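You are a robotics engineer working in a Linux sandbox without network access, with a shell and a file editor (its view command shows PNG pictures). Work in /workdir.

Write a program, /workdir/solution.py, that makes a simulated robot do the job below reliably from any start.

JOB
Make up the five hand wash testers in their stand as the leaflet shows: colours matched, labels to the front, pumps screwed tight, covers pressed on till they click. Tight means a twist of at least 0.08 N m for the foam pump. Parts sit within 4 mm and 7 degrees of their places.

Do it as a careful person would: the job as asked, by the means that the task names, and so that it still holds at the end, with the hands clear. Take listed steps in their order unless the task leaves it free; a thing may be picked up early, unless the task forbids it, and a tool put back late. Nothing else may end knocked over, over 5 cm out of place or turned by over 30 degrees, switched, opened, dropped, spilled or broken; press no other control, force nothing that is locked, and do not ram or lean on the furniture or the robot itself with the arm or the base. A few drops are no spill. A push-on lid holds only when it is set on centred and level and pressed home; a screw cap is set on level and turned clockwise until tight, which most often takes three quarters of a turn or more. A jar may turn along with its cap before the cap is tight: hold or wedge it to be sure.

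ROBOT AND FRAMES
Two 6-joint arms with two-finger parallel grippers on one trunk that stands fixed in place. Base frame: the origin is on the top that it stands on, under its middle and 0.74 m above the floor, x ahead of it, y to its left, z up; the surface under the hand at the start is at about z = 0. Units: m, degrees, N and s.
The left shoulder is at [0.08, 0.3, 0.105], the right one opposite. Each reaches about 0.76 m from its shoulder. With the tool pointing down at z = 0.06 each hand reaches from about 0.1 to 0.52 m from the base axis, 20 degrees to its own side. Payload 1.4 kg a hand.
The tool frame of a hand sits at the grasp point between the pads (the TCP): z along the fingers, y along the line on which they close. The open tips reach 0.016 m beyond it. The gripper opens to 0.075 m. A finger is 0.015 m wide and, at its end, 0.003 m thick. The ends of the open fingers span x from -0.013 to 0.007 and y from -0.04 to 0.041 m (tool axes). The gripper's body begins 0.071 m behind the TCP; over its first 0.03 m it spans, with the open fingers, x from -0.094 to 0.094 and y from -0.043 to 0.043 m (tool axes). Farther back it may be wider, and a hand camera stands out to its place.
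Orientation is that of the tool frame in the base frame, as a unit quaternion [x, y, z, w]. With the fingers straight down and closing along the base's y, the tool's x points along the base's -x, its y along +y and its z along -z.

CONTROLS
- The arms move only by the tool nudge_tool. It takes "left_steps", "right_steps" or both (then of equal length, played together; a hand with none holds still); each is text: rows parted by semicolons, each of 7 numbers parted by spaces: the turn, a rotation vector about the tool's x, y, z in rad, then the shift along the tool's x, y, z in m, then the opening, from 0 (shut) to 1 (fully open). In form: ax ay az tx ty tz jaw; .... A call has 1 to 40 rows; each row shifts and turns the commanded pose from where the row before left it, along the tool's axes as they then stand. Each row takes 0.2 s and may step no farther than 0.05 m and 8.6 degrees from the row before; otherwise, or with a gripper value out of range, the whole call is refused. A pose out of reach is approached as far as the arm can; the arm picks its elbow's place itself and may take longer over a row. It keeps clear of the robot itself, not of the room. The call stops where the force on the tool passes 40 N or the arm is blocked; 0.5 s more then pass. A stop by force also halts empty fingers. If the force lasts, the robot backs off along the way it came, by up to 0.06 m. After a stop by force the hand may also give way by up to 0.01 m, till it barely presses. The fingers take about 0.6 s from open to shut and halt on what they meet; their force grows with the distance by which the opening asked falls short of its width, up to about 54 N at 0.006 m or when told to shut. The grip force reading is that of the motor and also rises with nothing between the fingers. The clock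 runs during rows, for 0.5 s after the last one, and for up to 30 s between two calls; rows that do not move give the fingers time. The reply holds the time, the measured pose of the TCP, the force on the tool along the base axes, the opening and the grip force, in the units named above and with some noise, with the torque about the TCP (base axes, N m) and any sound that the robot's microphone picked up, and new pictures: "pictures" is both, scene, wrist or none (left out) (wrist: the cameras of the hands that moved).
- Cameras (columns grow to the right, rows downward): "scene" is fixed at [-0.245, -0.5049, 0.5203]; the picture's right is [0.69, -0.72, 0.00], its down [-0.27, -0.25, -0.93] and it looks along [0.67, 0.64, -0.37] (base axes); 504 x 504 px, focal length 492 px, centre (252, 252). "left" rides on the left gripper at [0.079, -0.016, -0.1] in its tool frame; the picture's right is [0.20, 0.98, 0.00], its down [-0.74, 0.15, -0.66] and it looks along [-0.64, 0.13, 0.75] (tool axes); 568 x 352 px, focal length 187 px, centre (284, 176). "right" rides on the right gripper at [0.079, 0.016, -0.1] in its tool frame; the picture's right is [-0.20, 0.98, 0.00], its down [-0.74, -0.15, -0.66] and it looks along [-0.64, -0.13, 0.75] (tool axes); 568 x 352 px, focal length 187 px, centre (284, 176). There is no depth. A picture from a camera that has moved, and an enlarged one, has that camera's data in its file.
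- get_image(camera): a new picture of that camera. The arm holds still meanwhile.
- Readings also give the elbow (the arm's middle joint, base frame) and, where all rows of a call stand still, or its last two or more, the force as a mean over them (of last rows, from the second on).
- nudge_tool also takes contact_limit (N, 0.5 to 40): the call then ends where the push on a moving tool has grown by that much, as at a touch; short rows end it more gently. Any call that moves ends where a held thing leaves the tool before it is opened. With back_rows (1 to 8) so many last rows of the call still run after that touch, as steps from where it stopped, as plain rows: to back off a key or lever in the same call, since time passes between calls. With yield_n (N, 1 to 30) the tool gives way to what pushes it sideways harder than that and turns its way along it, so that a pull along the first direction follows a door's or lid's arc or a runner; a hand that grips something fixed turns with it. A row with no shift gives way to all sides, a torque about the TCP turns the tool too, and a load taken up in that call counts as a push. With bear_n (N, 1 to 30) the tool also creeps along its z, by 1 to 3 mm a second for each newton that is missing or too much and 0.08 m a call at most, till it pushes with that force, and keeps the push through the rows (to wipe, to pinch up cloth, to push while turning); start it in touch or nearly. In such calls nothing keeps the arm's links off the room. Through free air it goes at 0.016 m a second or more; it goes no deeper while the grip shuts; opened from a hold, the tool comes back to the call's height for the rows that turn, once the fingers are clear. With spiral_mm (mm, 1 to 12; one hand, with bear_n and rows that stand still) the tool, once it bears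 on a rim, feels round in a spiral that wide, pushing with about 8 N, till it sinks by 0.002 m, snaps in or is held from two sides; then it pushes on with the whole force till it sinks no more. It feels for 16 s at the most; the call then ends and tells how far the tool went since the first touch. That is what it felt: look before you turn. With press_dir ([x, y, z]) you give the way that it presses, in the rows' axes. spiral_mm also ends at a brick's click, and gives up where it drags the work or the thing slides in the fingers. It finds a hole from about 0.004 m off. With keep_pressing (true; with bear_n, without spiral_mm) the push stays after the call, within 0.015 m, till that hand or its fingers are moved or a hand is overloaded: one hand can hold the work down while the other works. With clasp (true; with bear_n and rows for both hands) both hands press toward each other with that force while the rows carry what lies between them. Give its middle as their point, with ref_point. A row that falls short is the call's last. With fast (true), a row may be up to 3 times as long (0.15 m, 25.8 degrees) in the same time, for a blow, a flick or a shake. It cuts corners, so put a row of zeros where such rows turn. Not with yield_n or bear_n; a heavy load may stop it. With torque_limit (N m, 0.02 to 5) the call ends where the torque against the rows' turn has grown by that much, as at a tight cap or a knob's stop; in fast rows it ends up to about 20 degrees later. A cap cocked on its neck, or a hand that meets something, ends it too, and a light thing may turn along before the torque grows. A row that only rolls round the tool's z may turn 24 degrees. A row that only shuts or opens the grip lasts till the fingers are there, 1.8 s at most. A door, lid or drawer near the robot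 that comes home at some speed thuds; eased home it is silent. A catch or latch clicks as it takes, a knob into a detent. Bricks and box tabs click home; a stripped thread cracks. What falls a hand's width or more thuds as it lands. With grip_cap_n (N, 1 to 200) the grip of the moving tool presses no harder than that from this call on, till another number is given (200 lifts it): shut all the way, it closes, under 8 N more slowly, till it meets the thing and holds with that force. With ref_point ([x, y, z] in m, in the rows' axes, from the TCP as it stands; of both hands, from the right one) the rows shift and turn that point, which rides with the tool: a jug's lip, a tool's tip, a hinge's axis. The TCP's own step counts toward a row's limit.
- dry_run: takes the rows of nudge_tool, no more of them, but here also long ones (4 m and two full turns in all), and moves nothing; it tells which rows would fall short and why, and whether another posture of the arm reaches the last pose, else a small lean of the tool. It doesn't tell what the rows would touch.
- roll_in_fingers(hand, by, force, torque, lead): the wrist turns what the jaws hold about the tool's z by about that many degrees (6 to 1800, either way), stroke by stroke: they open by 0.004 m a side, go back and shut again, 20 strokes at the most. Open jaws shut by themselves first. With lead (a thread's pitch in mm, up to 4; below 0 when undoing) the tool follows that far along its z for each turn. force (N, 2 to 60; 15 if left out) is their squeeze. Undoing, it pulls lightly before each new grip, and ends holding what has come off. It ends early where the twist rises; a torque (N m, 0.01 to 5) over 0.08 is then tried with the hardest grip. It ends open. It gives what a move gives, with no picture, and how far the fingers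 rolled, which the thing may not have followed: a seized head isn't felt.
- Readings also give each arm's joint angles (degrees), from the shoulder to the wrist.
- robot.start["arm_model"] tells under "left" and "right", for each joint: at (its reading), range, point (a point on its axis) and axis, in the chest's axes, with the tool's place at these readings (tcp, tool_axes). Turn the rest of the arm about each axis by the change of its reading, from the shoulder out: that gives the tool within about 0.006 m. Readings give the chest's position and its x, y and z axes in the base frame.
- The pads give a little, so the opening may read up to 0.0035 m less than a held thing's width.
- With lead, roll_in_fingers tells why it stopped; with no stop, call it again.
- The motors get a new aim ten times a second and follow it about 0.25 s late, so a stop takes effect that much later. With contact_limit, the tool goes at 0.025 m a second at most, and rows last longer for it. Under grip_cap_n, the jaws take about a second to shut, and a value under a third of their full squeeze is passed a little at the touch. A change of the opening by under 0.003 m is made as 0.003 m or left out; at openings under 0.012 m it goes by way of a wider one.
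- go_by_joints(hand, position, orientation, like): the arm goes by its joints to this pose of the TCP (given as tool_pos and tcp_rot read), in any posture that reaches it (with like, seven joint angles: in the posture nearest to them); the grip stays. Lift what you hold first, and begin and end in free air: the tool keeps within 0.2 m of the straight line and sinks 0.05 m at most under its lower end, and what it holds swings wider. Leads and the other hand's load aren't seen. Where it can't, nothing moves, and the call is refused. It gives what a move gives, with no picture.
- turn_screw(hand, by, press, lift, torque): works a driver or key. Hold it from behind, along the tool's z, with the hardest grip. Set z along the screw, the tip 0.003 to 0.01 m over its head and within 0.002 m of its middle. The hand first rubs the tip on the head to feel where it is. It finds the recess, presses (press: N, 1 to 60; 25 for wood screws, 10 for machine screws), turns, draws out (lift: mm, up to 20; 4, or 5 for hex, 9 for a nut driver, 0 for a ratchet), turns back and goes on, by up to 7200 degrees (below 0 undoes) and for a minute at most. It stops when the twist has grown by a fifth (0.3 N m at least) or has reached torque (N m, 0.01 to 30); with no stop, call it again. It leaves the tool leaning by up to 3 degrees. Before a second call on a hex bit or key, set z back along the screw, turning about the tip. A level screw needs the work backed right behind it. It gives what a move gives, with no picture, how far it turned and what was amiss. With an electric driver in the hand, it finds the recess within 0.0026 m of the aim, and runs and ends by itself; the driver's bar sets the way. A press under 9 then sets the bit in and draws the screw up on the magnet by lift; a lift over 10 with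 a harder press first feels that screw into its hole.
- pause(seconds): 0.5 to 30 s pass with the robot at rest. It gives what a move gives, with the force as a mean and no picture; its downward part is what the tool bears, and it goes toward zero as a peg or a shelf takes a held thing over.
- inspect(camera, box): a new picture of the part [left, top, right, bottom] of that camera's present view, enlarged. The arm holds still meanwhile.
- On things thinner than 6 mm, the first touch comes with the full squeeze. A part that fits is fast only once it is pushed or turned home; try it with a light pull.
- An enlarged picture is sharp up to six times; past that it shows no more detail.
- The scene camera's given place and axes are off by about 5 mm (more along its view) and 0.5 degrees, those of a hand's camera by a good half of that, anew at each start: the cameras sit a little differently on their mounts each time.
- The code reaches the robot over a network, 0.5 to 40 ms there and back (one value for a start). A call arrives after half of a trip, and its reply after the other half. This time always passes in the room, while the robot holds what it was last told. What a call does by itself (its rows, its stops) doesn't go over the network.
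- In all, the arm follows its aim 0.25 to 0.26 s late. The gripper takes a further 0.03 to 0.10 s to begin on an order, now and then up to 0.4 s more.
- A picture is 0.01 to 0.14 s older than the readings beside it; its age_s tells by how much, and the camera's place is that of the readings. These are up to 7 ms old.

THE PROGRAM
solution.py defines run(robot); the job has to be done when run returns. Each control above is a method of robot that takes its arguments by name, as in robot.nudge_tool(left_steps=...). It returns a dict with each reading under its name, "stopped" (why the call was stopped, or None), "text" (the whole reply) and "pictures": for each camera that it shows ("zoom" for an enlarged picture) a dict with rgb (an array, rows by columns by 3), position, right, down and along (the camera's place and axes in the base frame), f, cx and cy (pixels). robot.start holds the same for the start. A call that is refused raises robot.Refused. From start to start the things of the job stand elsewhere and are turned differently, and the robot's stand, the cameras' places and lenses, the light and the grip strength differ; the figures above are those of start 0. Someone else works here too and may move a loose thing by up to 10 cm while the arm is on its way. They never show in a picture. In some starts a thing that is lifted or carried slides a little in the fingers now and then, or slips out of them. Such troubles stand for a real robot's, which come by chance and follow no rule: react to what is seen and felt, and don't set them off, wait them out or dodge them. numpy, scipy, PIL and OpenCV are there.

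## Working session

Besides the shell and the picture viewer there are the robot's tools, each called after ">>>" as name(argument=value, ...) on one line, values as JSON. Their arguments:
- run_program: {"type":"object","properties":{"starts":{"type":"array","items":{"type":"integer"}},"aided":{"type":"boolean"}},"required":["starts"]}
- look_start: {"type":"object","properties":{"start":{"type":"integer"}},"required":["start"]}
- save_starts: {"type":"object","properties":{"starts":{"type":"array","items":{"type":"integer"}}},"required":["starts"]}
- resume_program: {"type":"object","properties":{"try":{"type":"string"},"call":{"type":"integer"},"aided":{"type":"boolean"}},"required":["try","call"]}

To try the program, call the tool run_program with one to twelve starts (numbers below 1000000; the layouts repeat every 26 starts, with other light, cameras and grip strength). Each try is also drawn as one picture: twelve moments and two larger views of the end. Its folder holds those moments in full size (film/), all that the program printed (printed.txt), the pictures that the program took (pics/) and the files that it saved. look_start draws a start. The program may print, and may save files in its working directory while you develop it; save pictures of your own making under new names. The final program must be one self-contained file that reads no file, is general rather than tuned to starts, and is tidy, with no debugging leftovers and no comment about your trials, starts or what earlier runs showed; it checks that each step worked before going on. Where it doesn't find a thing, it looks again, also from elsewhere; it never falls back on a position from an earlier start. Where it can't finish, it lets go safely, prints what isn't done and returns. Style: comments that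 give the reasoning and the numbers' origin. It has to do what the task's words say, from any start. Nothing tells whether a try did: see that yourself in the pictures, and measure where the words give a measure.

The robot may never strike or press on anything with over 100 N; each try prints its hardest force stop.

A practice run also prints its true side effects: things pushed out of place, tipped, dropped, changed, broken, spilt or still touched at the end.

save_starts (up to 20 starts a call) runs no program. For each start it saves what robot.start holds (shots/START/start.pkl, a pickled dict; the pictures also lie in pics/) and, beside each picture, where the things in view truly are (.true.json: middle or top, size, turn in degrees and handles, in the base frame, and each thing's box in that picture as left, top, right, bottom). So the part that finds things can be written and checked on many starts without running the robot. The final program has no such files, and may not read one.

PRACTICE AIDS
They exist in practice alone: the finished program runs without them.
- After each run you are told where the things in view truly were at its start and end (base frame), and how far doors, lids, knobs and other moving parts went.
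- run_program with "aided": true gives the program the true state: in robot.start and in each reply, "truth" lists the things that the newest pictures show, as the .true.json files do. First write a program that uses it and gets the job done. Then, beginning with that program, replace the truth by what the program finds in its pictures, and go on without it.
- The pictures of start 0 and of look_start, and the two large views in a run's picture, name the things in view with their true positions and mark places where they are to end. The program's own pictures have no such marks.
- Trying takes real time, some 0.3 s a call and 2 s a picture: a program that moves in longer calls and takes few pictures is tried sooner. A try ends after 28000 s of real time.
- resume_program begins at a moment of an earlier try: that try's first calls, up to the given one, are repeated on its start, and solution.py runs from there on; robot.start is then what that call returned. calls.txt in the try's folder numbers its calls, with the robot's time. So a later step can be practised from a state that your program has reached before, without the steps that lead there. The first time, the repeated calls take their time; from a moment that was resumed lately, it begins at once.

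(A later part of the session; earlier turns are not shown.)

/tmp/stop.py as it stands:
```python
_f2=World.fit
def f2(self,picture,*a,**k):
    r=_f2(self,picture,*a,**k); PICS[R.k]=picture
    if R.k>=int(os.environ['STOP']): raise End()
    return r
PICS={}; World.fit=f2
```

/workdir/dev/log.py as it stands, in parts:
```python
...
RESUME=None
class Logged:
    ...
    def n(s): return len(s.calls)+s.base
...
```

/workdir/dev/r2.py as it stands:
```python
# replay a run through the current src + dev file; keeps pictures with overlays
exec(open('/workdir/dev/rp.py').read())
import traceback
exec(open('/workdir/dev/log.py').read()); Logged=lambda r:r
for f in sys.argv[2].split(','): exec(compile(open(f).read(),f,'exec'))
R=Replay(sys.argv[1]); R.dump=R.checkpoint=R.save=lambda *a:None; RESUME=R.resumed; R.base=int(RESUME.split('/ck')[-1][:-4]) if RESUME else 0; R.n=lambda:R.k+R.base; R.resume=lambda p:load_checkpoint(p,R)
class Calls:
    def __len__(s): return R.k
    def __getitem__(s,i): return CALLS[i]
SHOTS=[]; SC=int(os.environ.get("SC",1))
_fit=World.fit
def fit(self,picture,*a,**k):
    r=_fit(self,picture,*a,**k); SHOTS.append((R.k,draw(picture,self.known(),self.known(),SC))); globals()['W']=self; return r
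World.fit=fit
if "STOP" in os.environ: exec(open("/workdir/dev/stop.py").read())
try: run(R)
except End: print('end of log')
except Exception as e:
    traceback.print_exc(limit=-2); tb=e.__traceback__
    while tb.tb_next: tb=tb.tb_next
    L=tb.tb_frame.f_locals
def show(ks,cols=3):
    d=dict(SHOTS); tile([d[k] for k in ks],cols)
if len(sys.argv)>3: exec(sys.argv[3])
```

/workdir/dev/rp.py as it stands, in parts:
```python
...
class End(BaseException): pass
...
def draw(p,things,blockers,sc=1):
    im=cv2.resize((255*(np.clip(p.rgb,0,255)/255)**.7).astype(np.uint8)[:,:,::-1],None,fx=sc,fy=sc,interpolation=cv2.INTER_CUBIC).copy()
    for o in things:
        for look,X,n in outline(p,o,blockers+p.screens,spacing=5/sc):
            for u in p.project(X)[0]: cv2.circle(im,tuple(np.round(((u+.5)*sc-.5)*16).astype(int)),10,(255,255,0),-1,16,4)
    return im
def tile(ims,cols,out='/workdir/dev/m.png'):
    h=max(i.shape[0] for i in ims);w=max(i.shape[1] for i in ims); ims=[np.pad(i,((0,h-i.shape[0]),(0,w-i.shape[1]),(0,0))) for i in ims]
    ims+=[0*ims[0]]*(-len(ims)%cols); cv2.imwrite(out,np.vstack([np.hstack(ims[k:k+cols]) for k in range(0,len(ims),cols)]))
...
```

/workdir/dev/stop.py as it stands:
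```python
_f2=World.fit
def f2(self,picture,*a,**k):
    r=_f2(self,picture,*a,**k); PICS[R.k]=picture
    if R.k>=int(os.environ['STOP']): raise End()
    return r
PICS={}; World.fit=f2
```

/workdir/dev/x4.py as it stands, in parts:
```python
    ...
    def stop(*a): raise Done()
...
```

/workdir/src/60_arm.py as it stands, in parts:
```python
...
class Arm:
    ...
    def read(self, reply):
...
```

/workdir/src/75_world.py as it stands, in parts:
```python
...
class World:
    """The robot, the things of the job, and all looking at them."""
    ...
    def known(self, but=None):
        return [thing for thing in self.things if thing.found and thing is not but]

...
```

```bash
cd /workdir; cat runs/023_start22/trace.txt | cut -c1-170
```

```text
   78s c30   TRUE NEW figure four tile [310.0, -328.0, 32.0] -90.0 0
   78s c30   TRUE NEW figure nine tile [356.0, -356.0, 32.0] -90.0 0
  131s c57 LOOKED ROUND from 22 [] [('orange', 0.0)] []
  131s c57 TAKE pink bottle left cost 0.0 tilt 0 lean 0 facing 31.8 [413.7, 152.3, -0.1] true-est [-3.9, -1.1, 0.8] z0.044 yaw-102.0 tilt0
  153s c71   held 31.8 share 0.66 -0.2 -0.1 -1.8 / 0.1 0.2 -0.1 true-est [-3.4, -1.5, -0.0] z0.058 yaw-101.0 tilt0
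  153s c71   to home tilt 0
  164s c87   gate 31.0 OK n 4 -1.2 0.0 30.7 / 0.0 0.3 0.1 true-est [-2.9, -2.0, -1.9] z0.081 yaw-80.0 tilt0
  166s c90   gate 14.0 OK n 1 0.6 1.0 13.4 / 0.3 -0.1 -0.3 true-est [-3.3, -1.8, -1.7] z0.064 yaw-80.0 tilt0
  168s c93   gate 0.0 OK n 1 -0.7 1.1 1.3 / 0.1 -0.1 -0.1 true-est [-3.1, -2.1, -1.5] z0.052 yaw-80.0 tilt0
  172s c97   measure pink bottle 1.8 share 0.83 twist -0.02 true-est [-3.2, -2.1, -2.1] z0.052 yaw-80.0 tilt0
  172s c97 TAKE green bottle left cost 0.1 tilt 10 lean 0 facing 14.2 [316.7, -17.7, 0.4] true-est [-2.9, -1.4, 0.4] z0.044 yaw-49.0 tilt0
  186s c109   held 31.8 share 0.7 -2.1 0.3 0.3 / 0.4 0.2 0.5 true-est [-4.6, -1.3, 0.6] z0.06 yaw-49.0 tilt1
  186s c109   to home tilt 10
  198s c128   gate 31.0 OK n 5 -1.5 -0.2 31.0 / -0.1 0.3 -0.2 true-est [-3.1, -1.9, -1.7] z0.081 yaw-80.0 tilt1
  200s c131   gate 14.0 OK n 1 -1.2 0.3 14.9 / 0.2 0.0 -0.5 true-est [-2.2, -1.3, -2.6] z0.064 yaw-80.0 tilt1
  202s c134   gate 0.0 OK n 1 -1.3 -0.1 2.5 / -0.0 0.2 0.1 true-est [-2.2, -1.1, -2.1] z0.052 yaw-79.0 tilt0
  206s c138   measure green bottle 1.1 share 0.75 twist -0.01 true-est [-2.8, -1.8, -0.8] z0.052 yaw-80.0 tilt0
  206s c138 TAKE blue bottle left cost 0.1 tilt 10 lean 0 facing 30.9 [404.4, 333.6, -0.4] true-est [-4.5, -1.6, 1.1] z0.044 yaw-34.0 tilt0
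  221s c150   held 31.8 share 0.74 1.0 0.3 0.4 / -0.1 0.1 -1.0 true-est [-4.6, -2.2, 0.4] z0.062 yaw-35.0 tilt0
  221s c150   to home tilt 10
  230s c160   gate 31.0 OK n 2 0.8 -0.7 33.1 / -0.3 -0.2 -0.2 true-est [-2.8, -1.8, -1.4] z0.083 yaw-81.0 tilt1
  232s c163   gate 14.0 OK n 1 -0.3 0.4 14.0 / 0.2 -0.1 -0.2 true-est [-2.9, -1.5, -1.4] z0.064 yaw-80.0 tilt1
  234s c166   gate 0.0 OK n 1 0.2 -0.0 2.0 / 0.1 -0.1 -0.2 true-est [-3.3, -2.2, -1.4] z0.052 yaw-80.0 tilt0
  238s c170   measure blue bottle 1.7 share 0.78 twist -0.01 true-est [-3.5, -2.1, -1.1] z0.052 yaw-80.0 tilt0
  238s c170 TAKE orange bottle left cost 0.9 tilt 20 lean 0 facing 4.8 [410.3, 231.5, -0.1] true-est [-4.5, -1.5, 0.8] z0.044 yaw-135.0 tilt0
  252s c181   held 45.5 share 0.67 1.0 -0.2 -0.3 / 0.5 -0.5 1.4 true-est [-3.7, -1.9, 0.2] z0.06 yaw-134.0 tilt1
  252s c181   to home tilt 20
  264s c194   gate 31.0 OK n 3 1.3 0.2 31.6 / 0.1 -0.2 -0.2 true-est [-2.2, -0.5, -2.3] z0.081 yaw-80.0 tilt0
  268s c200   gate 14.0 OK n 2 -3.1 -1.1 15.1 / -0.1 0.4 -0.1 true-est [-0.6, -0.3, -2.9] z0.064 yaw-81.0 tilt1
  270s c203   gate 0.0 OK n 1 -3.2 -0.3 2.7 / -0.2 0.7 0.1 true-est [-0.6, -0.5, -2.6] z0.052 yaw-81.0 tilt0
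  275s c207   measure orange bottle 2.5 share 0.65 twist 0.0 true-est [-2.3, -0.8, -2.4] z0.052 yaw-80.0 tilt0
  275s c207 TAKE yellow bottle left cost 2.3 tilt 30 lean 0 facing 21.5 [483.3, 380.6, -0.4] true-est [-4.4, -2.5, 1.2] z0.044 yaw-34.0 tilt0
  288s c217   held 45.5 share 0.75 0.4 0.2 0.0 / 1.6 -0.1 2.2 true-est [-5.5, -2.1, 1.4] z0.059 yaw-33.0 tilt1
  288s c217   to home tilt 30
  297s c227   gate 31.0 OK n 2 -0.3 -0.5 31.6 / 0.2 -0.2 -0.1 true-est [-3.1, -1.9, -1.8] z0.082 yaw-80.0 tilt1
  299s c230   gate 14.0 OK n 1 -1.8 0.3 11.8 / 0.1 0.7 0.2 true-est [-3.5, -1.8, -1.9] z0.062 yaw-80.0 tilt0
  301s c233   gate 0.0 OK n 1 -1.7 0.3 1.7 / 0.2 0.3 -0.3 true-est [-2.3, -1.9, -1.8] z0.052 yaw-80.0 tilt1
  306s c237   measure yellow bottle 1.1 share 0.62 twist -0.02 true-est [-4.1, -2.2, -1.2] z0.052 yaw-80.0 tilt0
  306s c237 TAKE green pump left cost 2.2 tilt 20 lean 0 facing 0.0 [417.0, 15.1, 13.6] true-est [-4.0, -1.0, 0.6] z0.065 yaw12.0 tilt0
  325s c251   held 32.2 share 0.7 0.6 0.4 -2.0 / -0.0 0.0 -0.7 true-est [-4.6, -1.3, 0.6] z0.138 yaw12.0 tilt0
  325s c251   to home tilt 20
  331s c258   gate 77.0 OK n 1 0.1 0.5 77.0 / 0.2 -0.1 -0.1 true-est [-4.8, -2.2, -1.1] z0.153 yaw-8.0 tilt0
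  339s c267   gate 17.0 OK n 3 -0.4 1.2 16.3 / 0.2 -0.0 0.2 true-est [-4.5, 0.0, -0.5] z0.093 yaw-8.0 tilt1
  341s c270   gate 10.0 OK n 1 -0.2 0.1 9.8 / 0.0 -0.1 -0.1 true-est [-4.4, -1.0, -1.0] z0.086 yaw-8.0 tilt1
  345s c273   TRUE NEW foam pump [202.0, 44.0, 81.0] -5.0 0
  345s c274   measure green pump 6.2 share 0.54 twist -0.03 true-est [-3.3, -2.1, -2.4] z0.081 yaw-5.0 tilt0
  345s c274 SCREW green pump
  362s c283   measure green pump 4.4 share 0.52 twist 0.04 true-est [-4.9, -2.4, -1.7] z0.08 yaw-170.0 tilt0
  379s c290   measure green pump 2.5 share 0.51 twist -0.03 true-est [-4.7, -1.7, -0.7] z0.079 yaw27.0 tilt0
  397s c297   measure green pump 1.1 share 0.6 twist 0.03 true-est [-3.9, -1.8, -1.4] z0.077 yaw-137.0 tilt0
  414s c304   measure green pump -0.1 share 0.53 twist 0.03 true-est [-4.9, -2.2, -1.2] z0.076 yaw60.0 tilt0
  428s c307 !! send the left arm stopped: stopped in row 20 (left hand): the held thing left the tool; the commanded pose is now the measured one
  430s c310   measure green pump -0.5 share 0.66 twist 0.0 true-est [-3.8, -2.5, -1.8] z0.075 yaw-5.0 tilt0
  442s c314 !! send the left arm stopped: stopped in row 13 (left hand): the held thing left the tool; the commanded pose is now the measured one
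  443s c317   measure green pump -1.5 share 0.76 twist -0.02 true-est [-4.4, -2.6, -0.8] z0.075 yaw-6.0 tilt0
  453s c321 !! send the left arm stopped: stopped in row 10 (left hand): the held thing left the tool; the commanded pose is now the measured one
  455s c324   measure green pump -1.2 share 0.63 twist 0.01 true-est [-4.5, -2.7, -1.1] z0.075 yaw-4.0 tilt0
  466s c328 !! send the left arm stopped: stopped in row 17 (left hand): the held thing left the tool; the commanded pose is now the measured one
  468s c330   TRUE NEW tester bottle [185.0, 196.0, 52.0] -84.0 0
  468s c330   TRUE NEW tester bottle [193.0, 121.0, 52.0] -84.0 0
  468s c330   TRUE NEW tester bottle [210.0, -31.0, 52.0] -84.0 0
  468s c330   TRUE NEW tester bottle [218.0, -106.0, 52.0] -84.0 0
  468s c331   measure green pump -0.1 share 0.62 twist -0.02 true-est [-5.4, -3.2, -2.3] z0.075 yaw-9.0 tilt0
  480s c336 !! send the left arm stopped: stopped in row 10 (left hand): the held thing left the tool; the commanded pose is now the measured one
  482s c339   measure green pump -0.9 share 0.67 twist 0.01 true-est [-6.2, -2.1, -1.4] z0.075 yaw-10.0 tilt0
  492s c344 !! send the left arm stopped: stopped in row 10 (left hand): the held thing left the tool; the commanded pose is now the measured one
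  494s c347   measure green pump -1.2 share 0.68 twist 0.03 true-est [-6.0, -2.2, -1.2] z0.075 yaw-10.0 tilt0
  509s c354   measure green pump -0.6 share 0.67 twist 0.59 true-est [-5.4, -2.2, -1.7] z0.075 yaw-11.0 tilt0
  521s c361   TRUE NEW tester bottle [213.0, -106.0, 52.0] -86.0 0
  521s c362   measure green pump -0.6 share 0.66 twist 0.74 true-est [-4.3, -2.5, -1.7] z0.075 yaw-13.0 tilt0
  524s c363   fast True
  524s c363 TAKE blue pump right cost 2.2 tilt 20 lean 0 facing 0.0 [419.6, -85.1, 13.7] true-est [-3.5, -0.8, 0.5] z0.065 yaw62.0 tilt0
  543s c374   held 32.2 share 0.82 -1.5 -0.1 0.1 / -0.1 0.5 0.6 true-est [-3.8, -1.8, 1.0] z0.138 yaw62.0 tilt0
  543s c374   to home tilt 20
  550s c384   gate 77.0 OK n 2 0.6 2.0 78.0 / 0.5 -0.2 0.3 true-est [-5.0, -1.8, -0.6] z0.155 yaw97.0 tilt1
  562s c399   gate 17.0 OK n 5 0.4 -0.3 16.2 / -0.1 0.0 0.2 true-est [-3.8, -2.2, -0.8] z0.093 yaw96.0 tilt0
  564s c402   gate 10.0 OK n 1 1.8 2.7 11.6 / 0.5 -0.3 0.1 true-est [-4.1, -2.6, -1.2] z0.088 yaw96.0 tilt0
  568s c406 !! measure the blue pump is not in its place
  648s c440 LOOKED ROUND from 406 ['blue pump'] [] [('blue pump', False, [210.0, -30.3, 41.3], 1, 'true-est [-2.6, -1.4, -6.1] z0.086 yaw94.0 tilt11')]
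  648s c440 TAKE orange pump right cost 2.2 tilt 20 lean 0 facing 0.0 [420.7, -135.4, 13.8] true-est [-3.8, -0.6, 0.4] z0.065 yaw112.0 tilt0
  671s c453   held 32.2 share 0.73 -2.1 -0.2 -0.1 / -0.2 0.1 0.6 true-est [-3.9, -1.1, 0.2] z0.137 yaw111.0 tilt0
  671s c453   to home tilt 21
  677s c460   gate 77.0 OK n 1 0.9 -0.6 75.9 / -0.2 -0.1 -0.2 true-est [-3.9, -2.4, -1.9] z0.152 yaw146.0 tilt1
  680s c463   gate 17.0 OK n 1 -0.0 0.1 15.8 / -0.4 0.2 -0.0 true-est [-3.4, -2.5, -1.8] z0.092 yaw146.0 tilt1
  682s c466   gate 10.0 OK n 1 0.9 -0.1 10.4 / -0.2 0.1 -0.1 true-est [-3.4, -1.9, -1.4] z0.087 yaw145.0 tilt1
  686s c469   TRUE NEW foam pump [213.0, -106.0, 81.0] 144.0 0
  686s c470   measure orange pump 5.6 share 0.55 twist 0.02 true-est [-3.2, -1.2, -2.6] z0.081 yaw144.0 tilt0
  686s c470 SCREW orange pump
  704s c480   measure orange pump 3.2 share 0.64 twist 0.03 true-est [-4.3, -1.6, -1.1] z0.08 yaw-20.0 tilt0
  721s c487   measure orange pump 1.9 share 0.59 twist 0.03 true-est [-4.1, -1.8, -0.9] z0.079 yaw176.0 tilt0
  737s c493   measure orange pump 0.3 share 0.66 twist 0.01 true-est [-4.3, -1.5, -1.2] z0.077 yaw12.0 tilt0
  753s c499   measure orange pump -1.1 share 0.67 twist 0.07 true-est [-4.5, -1.5, -0.9] z0.076 yaw-151.0 tilt0
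  770s c506   measure orange pump -1.4 share 0.72 twist 0.64 true-est [-4.5, -1.5, -1.5] z0.075 yaw142.0 tilt0
  779s c511   TRUE NEW tester bottle [189.0, 197.0, 52.0] -86.0 0
  779s c511   TRUE NEW tester bottle [206.0, -32.0, 52.0] -86.0 0
  779s c512   measure orange pump -1.7 share 0.73 twist 0.65 true-est [-4.1, -1.5, -1.3] z0.075 yaw142.0 tilt0
  781s c513   fast True
  781s c513 TAKE yellow pump right cost 2.5 tilt 21 lean 1 facing 0.0 [422.5, -184.6, 14.2] true-est [-4.2, -0.9, 0.0] z0.065 yaw-38.0 tilt0
  795s c523   held 32.2 share 0.83 -0.1 -0.1 -1.1 / 0.1 0.4 0.8 true-est [-4.6, -1.0, 0.0] z0.14 yaw-38.0 tilt0
  795s c523   to home tilt 20
  804s c536   gate 77.0 OK n 3 1.0 0.6 75.8 / 0.1 -0.1 -0.4 true-est [-4.7, -3.1, -1.2] z0.152 yaw-34.0 tilt0
  810s c542   gate 17.0 OK n 2 0.8 0.3 11.7 / -0.6 0.0 -0.3 true-est [-3.3, -2.3, -1.1] z0.088 yaw-34.0 tilt1
  812s c545   gate 10.0 OK n 1 0.9 1.2 11.8 / 0.2 -0.1 -0.0 true-est [-3.3, -2.6, -1.2] z0.088 yaw-33.0 tilt0
  816s c549   measure yellow pump 11.7 share 0.31 twist -0.01 true-est [-3.9, -2.8, -3.0] z0.086 yaw-32.0 tilt11
  816s c549 SCREW yellow pump
  837s c560   measure yellow pump 6.8 share 0.59 twist -0.02 true-est [-4.6, -1.8, -3.2] z0.081 yaw152.0 tilt0
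  856s c568   measure yellow pump 5.6 share 0.58 twist 0.04 true-est [-3.7, -1.9, -3.0] z0.08 yaw-13.0 tilt0
  872s c574   measure yellow pump 4.2 share 0.51 twist 0.04 true-est [-3.6, -2.8, -2.6] z0.079 yaw-178.0 tilt0
  889s c581   measure yellow pump 2.8 share 0.56 twist 0.0 true-est [-3.5, -2.0, -3.2] z0.077 yaw17.0 tilt0
  906s c587   measure yellow pump 1.2 share 0.53 twist -0.01 true-est [-3.3, -2.0, -2.6] z0.076 yaw-148.0 tilt0
  920s c590 !! send the left arm stopped: stopped in row 23 (left hand): the held thing left the tool; the commanded pose is now the measured one
  922s c593   measure yellow pump -0.7 share 0.73 twist -0.02 true-est [-3.4, -1.5, -1.7] z0.075 yaw152.0 tilt0
  936s c598 !! send the left arm stopped: stopped in row 18 (left hand): the held thing left the tool; the commanded pose is now the measured one
  938s c601   measure yellow pump -0.6 share 0.71 twist 0.06 true-est [-4.1, -2.6, -1.9] z0.075 yaw152.0 tilt0
  955s c609   measure yellow pump 1.0 share 0.59 twist 0.49 true-est [-3.9, -2.0, -3.4] z0.075 yaw151.0 tilt0
  965s c616   measure yellow pump 1.0 share 0.59 twist 0.44 true-est [-4.1, -2.0, -3.4] z0.075 yaw150.0 tilt0
  968s c617   fast True
  968s c617 TAKE pink pump left cost 3.0 tilt 30 lean 0 facing 0.0 [417.7, -35.4, 13.7] true-est [-4.0, -0.8, 0.5] z0.065 yaw-89.0 tilt0
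  984s c630   held 32.2 share 0.72 1.7 0.3 -0.2 / -0.1 0.8 0.0 true-est [-3.4, -0.9, -1.3] z0.138 yaw-89.0 tilt0
  984s c630   to home tilt 31
  997s c646   gate 77.0 OK n 4 -0.6 -1.7 76.3 / -0.2 0.5 -0.4 true-est [-4.9, -1.9, -2.0] z0.152 yaw-86.0 tilt1
 1010s c661   gate 17.0 OK n 5 0.2 1.8 17.3 / 0.4 -0.3 0.1 true-est [-4.0, -2.0, -1.1] z0.094 yaw-85.0 tilt1
 1012s c664   gate 10.0 OK n 1 1.1 -0.2 11.5 / 0.8 -0.2 0.2 true-est [-4.3, -2.6, -1.3] z0.088 yaw-85.0 tilt1
 1017s c667   TRUE NEW foam pump [191.0, 196.0, 81.0] -84.0 0
 1017s c668   measure pink pump 5.6 share 0.58 twist 0.01 true-est [-3.2, -2.4, -2.4] z0.081 yaw-84.0 tilt0
 1017s c668 SCREW pink pump
 1034s c678   measure pink pump 3.7 share 0.68 twist -0.01 true-est [-3.4, -2.3, -1.5] z0.08 yaw156.0 tilt0
 1048s c684   measure pink pump 2.9 share 0.66 twist 0.06 true-est [-3.4, -3.7, -1.7] z0.079 yaw37.0 tilt0
 1061s c690   measure pink pump 1.6 share 0.7 twist 0.08 true-est [-3.5, -2.7, -1.4] z0.078 yaw-83.0 tilt0
 1075s c696   measure pink pump 1.2 share 0.67 twist 0.0 true-est [-3.1, -2.9, -2.0] z0.077 yaw157.0 tilt0
 1090s c703   measure pink pump 0.4 share 0.68 twist 0.02 true-est [-3.0, -1.8, -2.2] z0.076 yaw37.0 tilt0
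 1104s c709   measure pink pump -1.0 share 0.81 twist 0.14 true-est [-3.6, -1.7, -1.7] z0.075 yaw-80.0 tilt0
 1114s c716   measure pink pump -1.2 share 0.82 twist 0.46 true-est [-3.1, -2.8, -1.5] z0.075 yaw-84.0 tilt0
 1117s c717   fast True
 1117s c717 TAKE green cover left cost 0.3 tilt 10 lean 0 facing 0.0 [335.3, 227.7, -0.4] true-est [-3.4, -2.7, 0.3] z0.017 yaw107.0 tilt0
 1132s c729   held 29.6 share 0.66 0.5 0.5 -0.7 / -0.0 0.5 0.8 true-est [-4.4, -2.6, 0.3] z0.034 yaw106.0 tilt0
 1132s c729   to home tilt 10
 1136s c733     slid 0.2 0.3 3.9 / 0.4 -4.3 -1.5 share 0.6 true-est [-4.8, -3.2, -1.6] z0.154 yaw98.0 tilt1
 1139s c736   gate 33.0 OK n 1 0.5 -0.5 34.5 / 0.1 -0.2 0.2 true-est [-4.7, -2.9, -1.3] z0.151 yaw98.0 tilt3
 1142s c739     slid -3.6 -0.0 3.3 / 0.7 -2.7 0.1 share 0.24 true-est [-6.2, -0.5, 0.8] z0.128 yaw97.0 tilt4
 1144s c742     slid 0.2 0.1 -0.2 / 0.1 0.6 0.3 share 0.25 true-est [-5.1, -0.3, 0.4] z0.131 yaw97.0 tilt6
 1144s c742   gate 13.0 OK n 2 0.9 -0.1 12.8 / 0.8 0.2 -0.1 true-est [-5.1, -0.3, 0.4] z0.131 yaw97.0 tilt6
 1147s c745     slid -0.4 0.1 0.0 / 0.1 0.4 0.1 share 0.29 true-est [-5.4, 0.3, 0.9] z0.125 yaw98.0 tilt3
 1147s c745   gate 1.0 CAUGHT n 1 0.3 -0.9 6.2 / -0.7 -0.2 0.0 true-est [-5.4, 0.3, 0.9] z0.125 yaw98.0 tilt3
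 1152s c749     slid 1.9 -0.2 -1.8 / -0.1 -0.9 0.6 share 0.52 true-est [-4.2, -2.6, -1.9] z0.15 yaw98.0 tilt4
 1158s c758   gate 33.0 OK n 4 -0.2 -0.3 32.3 / 0.6 0.6 -0.1 true-est [-4.1, -2.6, -2.0] z0.148 yaw98.0 tilt3
 1161s c761     slid -0.3 -0.0 0.1 / 0.1 0.2 0.0 share 0.26 true-est [-5.0, -2.6, -1.9] z0.128 yaw98.0 tilt2
 1161s c761   gate 13.0 OK n 1 -0.3 0.3 12.1 / 0.3 0.4 0.1 true-est [-5.0, -2.6, -1.9] z0.128 yaw98.0 tilt2
 1163s c764     slid -2.3 -0.1 1.9 / 0.5 4.9 0.0 share 0.32 true-est [-5.8, -0.2, 0.8] z0.118 yaw98.0 tilt2
 1163s c764   gate 1.0 OK n 1 0.7 -1.8 -0.5 / 3.8 2.9 0.1 true-est [-5.8, -0.2, 0.8] z0.118 yaw98.0 tilt2
 1168s c768   measure green cover 0.1 share 0.59 twist 0.04 true-est [-4.4, -3.1, -0.8] z0.117 yaw98.0 tilt0
 1168s c768 PRESS green cover
 1178s c776    ['heard: snap']
 1181s c780   measure green cover -0.9 share 0.78 twist 0.04 true-est [-4.5, -2.3, -0.9] z0.116 yaw97.0 tilt0
 1181s c780   fast True force 10.4
 1181s c780 TAKE yellow cover left cost 0.2 tilt 10 lean 0 facing 0.0 [304.4, 172.8, 0.1] true-est [-3.5, -2.8, -0.2] z0.017 yaw93.0 tilt0
 1192s c790   held 30.7 share 0.73 -1.3 0.3 -0.2 / -0.0 -1.0 -0.1 true-est [-3.5, -2.9, 0.3] z0.037 yaw93.0 tilt0
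 1192s c790   to home tilt 8
 1206s c809   gate 33.0 OK n 5 0.3 -1.4 33.4 / -0.1 0.0 -0.1 true-est [-4.4, -2.9, -1.7] z0.15 yaw84.0 tilt2
 1208s c812     slid -1.0 0.7 12.6 / 4.5 29.7 -0.7 share 0.15 true-est [-6.0, -2.1, 10.6] z0.132 yaw82.0 tilt9
 1213s c813 !! send the left arm stopped: stopped in row 14 (left hand): the arm was blocked (forearm on something outside); the commanded pose is now the measured one
 1217s c816   to ('stopover', [304.4, 172.8, 0.1], 0) tilt 38
 1221s c820     slid 0.5 -0.8 -12.7 / -5.4 -19.9 -0.0 share 0.61 true-est [-4.3, -2.1, -1.2] z0.05 yaw75.0 tilt23
 1230s c826 TAKE pink cover left cost 0.5 tilt 20 lean 0 facing 0.0 [280.3, 293.0, 0.3] true-est [-3.4, -2.9, -0.4] z0.017 yaw117.0 tilt0
 1243s c837   held 29.6 share 0.87 -0.6 0.3 1.5 / 0.6 -0.9 -0.4 true-est [-4.2, -3.6, 0.1] z0.036 yaw121.0 tilt0
 1243s c837   to home tilt 18
 1255s c853   gate 33.0 OK n 4 -0.7 -0.6 34.0 / -0.2 0.0 -0.3 true-est [-4.9, -3.0, -2.1] z0.15 yaw98.0 tilt2
 1262s c862   gate 13.0 OK n 3 -0.1 -0.2 13.1 / -0.4 -0.4 0.1 true-est [-4.2, -2.4, -2.2] z0.129 yaw98.0 tilt2
 1264s c865     slid 0.2 0.0 -0.1 / -0.0 0.2 -0.0 share 0.35 true-est [-4.6, -2.9, -2.5] z0.117 yaw98.0 tilt2
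 1264s c865   gate 1.0 OK n 1 -0.4 0.4 1.4 / 0.0 0.1 0.2 true-est [-4.6, -2.9, -2.5] z0.117 yaw98.0 tilt2
 1269s c869   measure pink cover 0.5 share 0.68 twist -0.03 true-est [-4.5, -2.8, -1.7] z0.117 yaw98.0 tilt0
 1269s c869 PRESS pink cover
 1284s c881    ['heard: snap']
 1287s c885   measure pink cover -0.5 share 0.87 twist -0.03 true-est [-4.7, -2.7, -1.7] z0.116 yaw98.0 tilt0
 1287s c885   fast True force 22.5
 1287s c885 TAKE orange cover left cost 0.6 tilt 20 lean 0 facing 0.0 [241.3, 395.6, 0.2] true-est [-4.3, -3.6, -0.3] z0.017 yaw100.0 tilt0
 1300s c896   held 30.0 share 0.56 0.0 0.4 0.8 / -1.0 -0.2 -1.6 true-est [-4.4, -3.0, -0.5] z0.036 yaw99.0 tilt0
 1300s c896   to home tilt 21
 1308s c903     slid 2.7 -0.7 -1.7 / 3.4 9.1 2.0 share 0.51 true-est [-3.1, -1.1, -4.0] z0.145 yaw179.0 tilt3
 1311s c906   gate 33.0 OK n 2 0.6 -0.6 34.8 / -0.8 -0.2 -0.0 true-est [-3.2, -0.8, -3.2] z0.149 yaw180.0 tilt7
 1314s c908   TRUE NEW tester bottle [209.0, -107.0, 52.0] -87.0 0
 1314s c909   gate 13.0 OK n 1 -0.6 0.5 11.6 / 0.1 0.5 -0.1 true-est [-3.1, -0.7, -3.0] z0.126 yaw180.0 tilt7
 1316s c912   gate 1.0 CAUGHT n 1 -0.6 -0.5 11.1 / -1.1 -0.3 -0.1 true-est [-3.2, -0.8, -2.5] z0.126 yaw180.0 tilt6
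 1322s c919   gate 33.0 OK n 2 0.9 -0.8 32.9 / -0.4 0.1 -0.1 true-est [-4.4, -0.4, -2.2] z0.148 yaw180.0 tilt7
 1324s c922     slid 1.5 -0.0 -0.9 / 1.7 8.5 0.4 share 0.54 true-est [-2.1, 0.7, -4.0] z0.126 yaw180.0 tilt7
 1324s c922 !! follow a pose is out of the left arm's reach
 1328s c924   to ('stopover', [241.3, 395.6, 0.2], 0) tilt 5
 1334s c928     slid -3.5 -0.1 1.2 / -2.5 -20.8 0.2 share 0.51 true-est [-5.0, -2.5, -2.1] z0.034 yaw111.0 tilt17
 1342s c933 TAKE yellow cover left cost 0.2 tilt 10 lean 0 facing 0.0 [305.4, 172.9, 0.4] true-est [-3.5, -2.8, -0.5] z0.017 yaw75.0 tilt0
 1354s c943   held 30.3 share 0.58 -0.6 0.2 -0.5 / 0.2 -1.1 0.9 true-est [-3.9, -2.3, -0.4] z0.035 yaw75.0 tilt0
 1354s c943   to home tilt 8
 1360s c950   gate 33.0 OK n 1 0.6 0.4 30.2 / 0.7 0.8 -0.1 true-est [-5.0, -2.6, -1.4] z0.147 yaw81.0 tilt3
 1362s c953     slid -0.2 -0.0 0.0 / 0.1 0.3 0.1 share 0.29 true-est [-3.7, -3.0, -2.4] z0.131 yaw81.0 tilt2
 1362s c953   gate 13.0 OK n 1 -0.5 0.7 15.2 / 0.3 -0.1 0.1 true-est [-3.7, -3.0, -2.4] z0.131 yaw81.0 tilt2
 1365s c956     slid -1.0 0.5 1.4 / 0.9 -0.4 -0.1 share 0.23 true-est [-4.8, -2.0, -0.8] z0.119 yaw81.0 tilt1
 1365s c956   gate 1.0 OK n 1 0.5 -1.6 1.7 / -1.0 0.7 -0.3 true-est [-4.8, -2.0, -0.8] z0.119 yaw81.0 tilt1
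 1370s c960   measure yellow cover 0.6 share 0.58 twist -0.03 true-est [-4.0, -2.9, -1.8] z0.117 yaw79.0 tilt0
 1370s c960 PRESS yellow cover
 1392s c979   measure yellow cover 0.5 share 0.67 twist -0.03 true-est [-4.5, -2.3, -1.7] z0.117 yaw79.0 tilt0
 1392s c979   fast False force 35.0
 1392s c979 PRESS yellow cover
 1410s c993 !! send the left arm stopped: stopped in row 3 (left hand): the force on the tool passed its limit at 40 N (the readings are from after the stop); the command
 1414s c996 PRESS yellow cover
 1434s c1014   measure yellow cover 0.4 share 0.67 twist -0.03 true-est [-4.0, -2.6, -1.7] z0.117 yaw69.0 tilt0
 1434s c1014   fast False force 34.5
 1434s c1014 PRESS yellow cover
 1453s c1031   measure yellow cover 0.3 share 0.69 twist -0.03 true-est [-4.0, -2.6, -1.6] z0.117 yaw69.0 tilt0
 1453s c1031   fast False force 34.5
 1453s c1031 PRESS yellow cover
 1472s c1048   measure yellow cover 0.3 share 0.73 twist -0.03 true-est [-4.5, -2.2, -1.6] z0.117 yaw69.0 tilt0
 1472s c1048   fast False force 33.3
 1472s c1048 PRESS yellow cover
 1489s c1064   measure yellow cover 0.3 share 0.7 twist -0.03 true-est [-4.0, -2.9, -1.7] z0.117 yaw70.0 tilt0
 1489s c1064   fast False force 33.1
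 1489s c1064 TAKE orange cover left cost 0.6 tilt 20 lean 0 facing 0.0 [242.3, 396.5, 0.2] true-est [-3.3, -3.4, -0.3] z0.017 yaw114.0 tilt0
 1502s c1075   held 30.0 share 0.55 -0.6 0.2 -0.1 / -1.1 0.3 0.2 true-est [-5.0, -3.4, -0.1] z0.035 yaw115.0 tilt0
 1502s c1075   to home tilt 20
 1513s c1085     slid 2.4 -0.6 -1.0 / 3.2 10.2 1.6 share 0.48 true-est [-3.7, -0.3, -3.0] z0.149 yaw-160.0 tilt1
 1518s c1091   gate 33.0 OK n 4 0.6 -0.9 34.7 / -0.4 0.1 0.2 true-est [-4.0, -1.3, -2.2] z0.15 yaw-160.0 tilt10
 1523s c1097     slid 2.5 -0.1 -1.9 / 0.1 7.3 -0.1 share 0.54 true-est [-2.3, 0.1, -4.6] z0.126 yaw-160.0 tilt8
 1526s c1100     slid -1.9 0.2 1.4 / -1.1 -6.6 0.1 share 0.56 true-est [-3.4, -1.0, -2.3] z0.128 yaw-161.0 tilt14
 1528s c1103     slid -0.7 -0.2 0.4 / 0.1 -4.1 -0.4 share 0.53 true-est [-4.1, -1.6, -3.2] z0.126 yaw-160.0 tilt8
 1531s c1106     slid 3.3 -0.4 -2.6 / -0.5 5.8 -0.7 share 0.55 true-est [-2.0, 0.1, -4.8] z0.126 yaw-160.0 tilt4
 1533s c1109   gate 13.0 OK n 6 2.3 -0.7 14.1 / -0.3 0.1 0.5 true-est [-2.6, 0.5, -4.6] z0.127 yaw-161.0 tilt9
 1535s c1112   gate 1.0 CAUGHT n 1 1.7 -2.6 12.7 / -0.7 -1.4 -0.3 true-est [-2.2, -0.8, -3.3] z0.127 yaw-161.0 tilt8
 1539s c1116   gate 33.0 OK n 1 0.2 -0.7 33.1 / -0.1 -0.5 0.1 true-est [-2.6, 0.4, -5.7] z0.145 yaw-161.0 tilt7
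 1544s c1122     slid 0.7 -0.0 -0.1 / 3.7 9.6 1.1 share 0.5 true-est [-1.7, 1.1, -4.8] z0.127 yaw-161.0 tilt7
 1544s c1122 !! follow a pose is out of the left arm's reach
 1548s c1124   to ('stopover', [242.3, 396.5, 0.2], 0) tilt 6
 1554s c1128     slid -2.9 0.3 1.4 / -3.8 -16.4 -0.8 share 0.49 true-est [-4.4, -3.3, -1.1] z0.032 yaw130.0 tilt18
 1562s c1134 TAKE orange cover left cost 0.6 tilt 20 lean 0 facing 0.0 [241.7, 397.3, 0.2] true-est [-3.7, -3.3, -0.3] z0.017 yaw133.0 tilt0
 1572s c1144   held 30.7 share 0.57 1.0 0.2 -0.0 / -1.2 0.1 0.1 true-est [-4.9, -3.0, -0.7] z0.036 yaw133.0 tilt0
 1572s c1144   to home tilt 20
 1578s c1148     slid 1.8 -0.0 -0.4 / 0.0 9.0 0.1 share 0.46 true-est [-3.0, -1.1, -2.9] z0.157 yaw-142.0 tilt2
 1584s c1154   gate 33.0 OK n 2 0.1 -1.1 30.1 / 0.1 0.4 0.1 true-est [-2.2, -0.7, -4.8] z0.143 yaw-142.0 tilt8
 1586s c1157     slid 1.7 0.1 -1.4 / -1.6 6.4 -0.5 share 0.53 true-est [-1.3, 0.2, -5.3] z0.127 yaw-142.0 tilt8
 1589s c1160     slid -2.5 0.2 1.9 / 1.1 -7.3 0.6 share 0.57 true-est [-2.3, -0.9, -4.3] z0.128 yaw-142.0 tilt14
 1596s c1169     slid 1.7 -0.7 -1.2 / 1.8 4.9 0.6 share 0.54 true-est [-2.4, 0.5, -5.0] z0.128 yaw-142.0 tilt8
 1598s c1172     slid -2.3 0.5 1.6 / 0.2 -4.5 -0.1 share 0.54 true-est [-2.8, -0.7, -3.3] z0.129 yaw-141.0 tilt12
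 1598s c1172   gate 13.0 OK n 6 3.5 2.1 14.6 / 2.8 -3.4 0.1 true-est [-2.8, -0.7, -3.3] z0.129 yaw-141.0 tilt12
 1600s c1175   gate 1.0 CAUGHT n 1 1.3 -0.7 11.2 / 0.1 -1.9 -0.1 true-est [-3.3, -1.4, -3.0] z0.126 yaw-141.0 tilt6
 1610s c1188   gate 33.0 OK n 4 0.6 -1.4 32.2 / -0.8 0.7 0.3 true-est [-2.8, -1.1, -4.0] z0.146 yaw-142.0 tilt5
 1615s c1194     slid 0.7 0.0 -0.3 / 1.7 6.6 0.6 share 0.55 true-est [-1.8, 0.1, -3.6] z0.129 yaw-142.0 tilt8
 1617s c1197     slid -1.0 0.1 0.3 / -2.1 -7.5 -0.5 share 0.56 true-est [-2.4, -0.7, -3.5] z0.13 yaw-142.0 tilt15
 1622s c1203     slid 1.3 0.2 -0.7 / -1.4 5.0 -0.4 share 0.58 true-est [-2.2, -0.9, -3.6] z0.126 yaw-142.0 tilt4
 1625s c1206     slid 1.5 0.0 -1.1 / -1.7 4.3 -0.2 share 0.54 true-est [-0.9, 0.0, -5.6] z0.127 yaw-142.0 tilt9
 1625s c1206   gate 13.0 OK n 6 -1.3 -3.4 14.9 / -2.7 4.3 0.1 true-est [-0.9, 0.0, -5.6] z0.127 yaw-142.0 tilt9
 1627s c1209   gate 1.0 CAUGHT n 1 -2.4 -4.6 14.5 / -3.2 1.7 -0.1 true-est [-1.5, 0.3, -5.3] z0.127 yaw-141.0 tilt11
 1633s c1216   gate 33.0 OK n 2 0.3 -1.1 36.1 / -0.8 0.5 0.4 true-est [0.3, 1.7, -8.0] z0.146 yaw-141.0 tilt12
 1636s c1219   gate 13.0 CAUGHT n 1 0.1 -3.2 35.4 / -3.9 -0.7 -0.4 true-est [-0.5, 0.9, -8.3] z0.145 yaw-144.0 tilt8
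 1639s c1223   gate 33.0 OK n 1 0.7 -0.5 35.3 / 0.4 -1.0 -0.1 true-est [-0.8, 0.5, -8.1] z0.145 yaw-144.0 tilt8
 1646s c1232   gate 13.0 OK n 3 0.7 1.0 12.7 / 0.5 0.0 -0.1 true-est [-2.1, -1.1, -4.5] z0.126 yaw-145.0 tilt2
 1648s c1235   gate 1.0 CAUGHT n 1 1.0 -0.8 11.6 / -1.3 0.0 0.4 true-est [-2.8, -1.7, -4.5] z0.125 yaw-144.0 tilt3
 1650s c1236 !! advance the orange cover does not go in
 1654s c1238   to ('stopover', [241.7, 397.3, 0.2], 0) tilt 11
 1665s c1246 TAKE orange cover left cost 0.6 tilt 20 lean 0 facing 0.0 [239.4, 395.5, 0.1] true-est [-4.4, -3.5, -0.2] z0.017 yaw146.0 tilt0
 1676s c1257   held 29.6 share 0.55 0.3 0.1 0.4 / -0.2 0.3 -3.2 true-est [-5.0, -3.7, -0.5] z0.037 yaw146.0 tilt1
 1676s c1257   to home tilt 20
 1685s c1264     slid 2.3 -0.1 -1.5 / 1.1 7.7 0.7 share 0.46 true-est [-3.1, -1.6, -4.3] z0.146 yaw-134.0 tilt2
 1690s c1270   gate 33.0 OK n 3 -0.3 -0.0 31.5 / 0.1 -0.0 0.2 true-est [-3.0, -0.9, -4.3] z0.145 yaw-133.0 tilt8
 1698s c1282     slid 1.5 0.1 -1.1 / -2.1 4.6 -0.7 share 0.5 true-est [-0.6, 0.4, -5.7] z0.127 yaw-134.0 tilt9
 1702s c1288   gate 13.0 OK n 6 -2.6 -4.3 16.2 / -1.6 1.8 0.1 true-est [-0.0, 0.9, -5.8] z0.128 yaw-133.0 tilt14
 1705s c1291   gate 1.0 CAUGHT n 1 -2.9 -4.6 16.3 / -2.9 0.9 -0.0 true-est [-0.2, 0.2, -5.9] z0.128 yaw-133.0 tilt15
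 1709s c1295   gate 33.0 CAUGHT n 1 -2.7 -3.3 39.7 / -0.2 -1.2 -0.6 true-est [1.7, 2.6, -10.3] z0.147 yaw-133.0 tilt16
 1712s c1299   gate 33.0 CAUGHT n 1 0.5 -2.1 38.1 / -0.6 0.2 0.1 true-est [0.8, 2.0, -8.8] z0.147 yaw-133.0 tilt14
 1716s c1303   gate 33.0 CAUGHT n 1 -0.4 -2.7 39.1 / -1.3 -0.1 0.3 true-est [1.3, 1.6, -9.7] z0.147 yaw-133.0 tilt15
 1718s c1304 !! advance the orange cover does not go in
 1721s c1306   to ('stopover', [239.4, 395.5, 0.1], 0) tilt 6
 1726s c1310     slid -5.4 0.4 3.3 / 1.9 -15.1 -0.3 share 0.5 true-est [-5.4, -3.5, -0.6] z0.026 yaw157.0 tilt13
 1735s c1316 TAKE orange cover left cost 0.6 tilt 20 lean 0 facing 0.0 [238.7, 394.3, 0.1] true-est [-3.8, -4.2, -0.2] z0.017 yaw155.0 tilt0
 1746s c1327   held 30.7 share 0.59 -0.0 0.2 -0.3 / -0.6 -0.6 -2.6 true-est [-5.1, -4.0, -0.8] z0.036 yaw155.0 tilt0
 1746s c1327   to home tilt 21
 1755s c1334     slid 3.0 -0.4 -1.6 / 1.9 10.6 0.3 share 0.48 true-est [-3.0, -0.7, -3.9] z0.145 yaw-123.0 tilt1
 1762s c1343   gate 33.0 OK n 4 0.3 0.9 31.5 / 0.4 0.1 0.2 true-est [-2.7, -0.9, -4.1] z0.145 yaw-124.0 tilt9
 1764s c1346     slid -1.9 -0.0 1.2 / 1.0 -5.5 -0.1 share 0.58 true-est [-3.1, -2.2, -2.7] z0.127 yaw-124.0 tilt9
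 1766s c1349     slid 1.2 -0.1 -0.4 / 1.5 6.3 0.6 share 0.55 true-est [-3.2, -0.7, -3.3] z0.128 yaw-124.0 tilt4
 1775s c1361   gate 13.0 OK n 6 -1.5 -0.9 13.9 / -0.4 -0.1 -0.1 true-est [-3.5, -1.3, -2.4] z0.129 yaw-125.0 tilt8
 1778s c1364   gate 1.0 OK n 1 0.8 -0.5 2.2 / 1.1 -1.1 0.1 true-est [-3.9, -2.5, -1.7] z0.118 yaw-124.0 tilt5
 1780s c1365 !! follow a pose is out of the left arm's reach
 1782s c1366 !! follow a pose is out of the left arm's reach
 1783s c1367 !! follow a pose is out of the left arm's reach
 1783s c1367 PRESS orange cover
 1814s c1389   measure orange cover 2.6 share 0.41 twist -0.02 true-est [-2.3, -2.5, -3.3] z0.117 yaw-124.0 tilt0
 1814s c1389   fast False force 36.0
 1814s c1389 PRESS orange cover
 1838s c1410   measure orange cover 2.5 share 0.45 twist -0.02 true-est [-1.8, -2.1, -3.2] z0.117 yaw-123.0 tilt0
 1838s c1410   fast False force 36.2
 1838s c1410 PRESS orange cover
 1853s c1422    ['heard: snap']
 1856s c1426   measure orange cover 1.0 share 0.47 twist -0.02 true-est [-3.2, -1.9, -2.9] z0.116 yaw-124.0 tilt0
 1856s c1426   fast True force 30.0
```

```bash
cd /workdir; python3 - <<'E'
s=open('dev/r2.py').read()
s=s.replace("class Calls:","""if 'CK' in os.environ: RESUME=sys.argv[1]+'/ck'+os.environ['CK']+'.pkl'; R.k=int(os.environ['CK'])-R.base
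class Calls:""")
a=s.index("def fit(self"); b=s.index("World.fit=fit")
s=s[:a]+"""def fit(self,*ps):
    r=_fit(self,*ps); globals()['W']=self
    for i,p in enumerate(ps):
        k=R.n()-len(ps)+1+i
        if not WANT or k in WANT: SHOTS.append((k,draw(p,self.known(),self.known(),SC))); PICS[k]=p
    return r
PICS={}; WANT=[int(v) for v in os.environ.get('WANT','').split()]
_shoot=World.shoot
def shoot(*a):
    if WANT and R.n()>=max(WANT): raise End()
    return _shoot(*a)
World.shoot=shoot
"""+s[b:]
s=s.replace('if "STOP" in os.environ: exec(open("/workdir/dev/stop.py").read())\n','')
s=s.replace("def show(ks,cols=3):\n    d=dict(SHOTS); tile([d[k] for k in ks],cols)","def show(ks=None,cols=3,w=None):\n    d=dict(SHOTS); tile([d[k] if w is None else cv2.resize(d[k],None,fx=w/d[k].shape[0],fy=w/d[k].shape[0],interpolation=cv2.INTER_AREA) for k in ks or sorted(d)],cols)")
open('dev/r2.py','w').write(s)
E
CK=885 WANT="895 896 902 903 905 906" python3 dev/r2.py runs/023_start22 dev/full.py "show(cols=2,w=400)"
```

```text
cpu 3 wall 4
end of log
```

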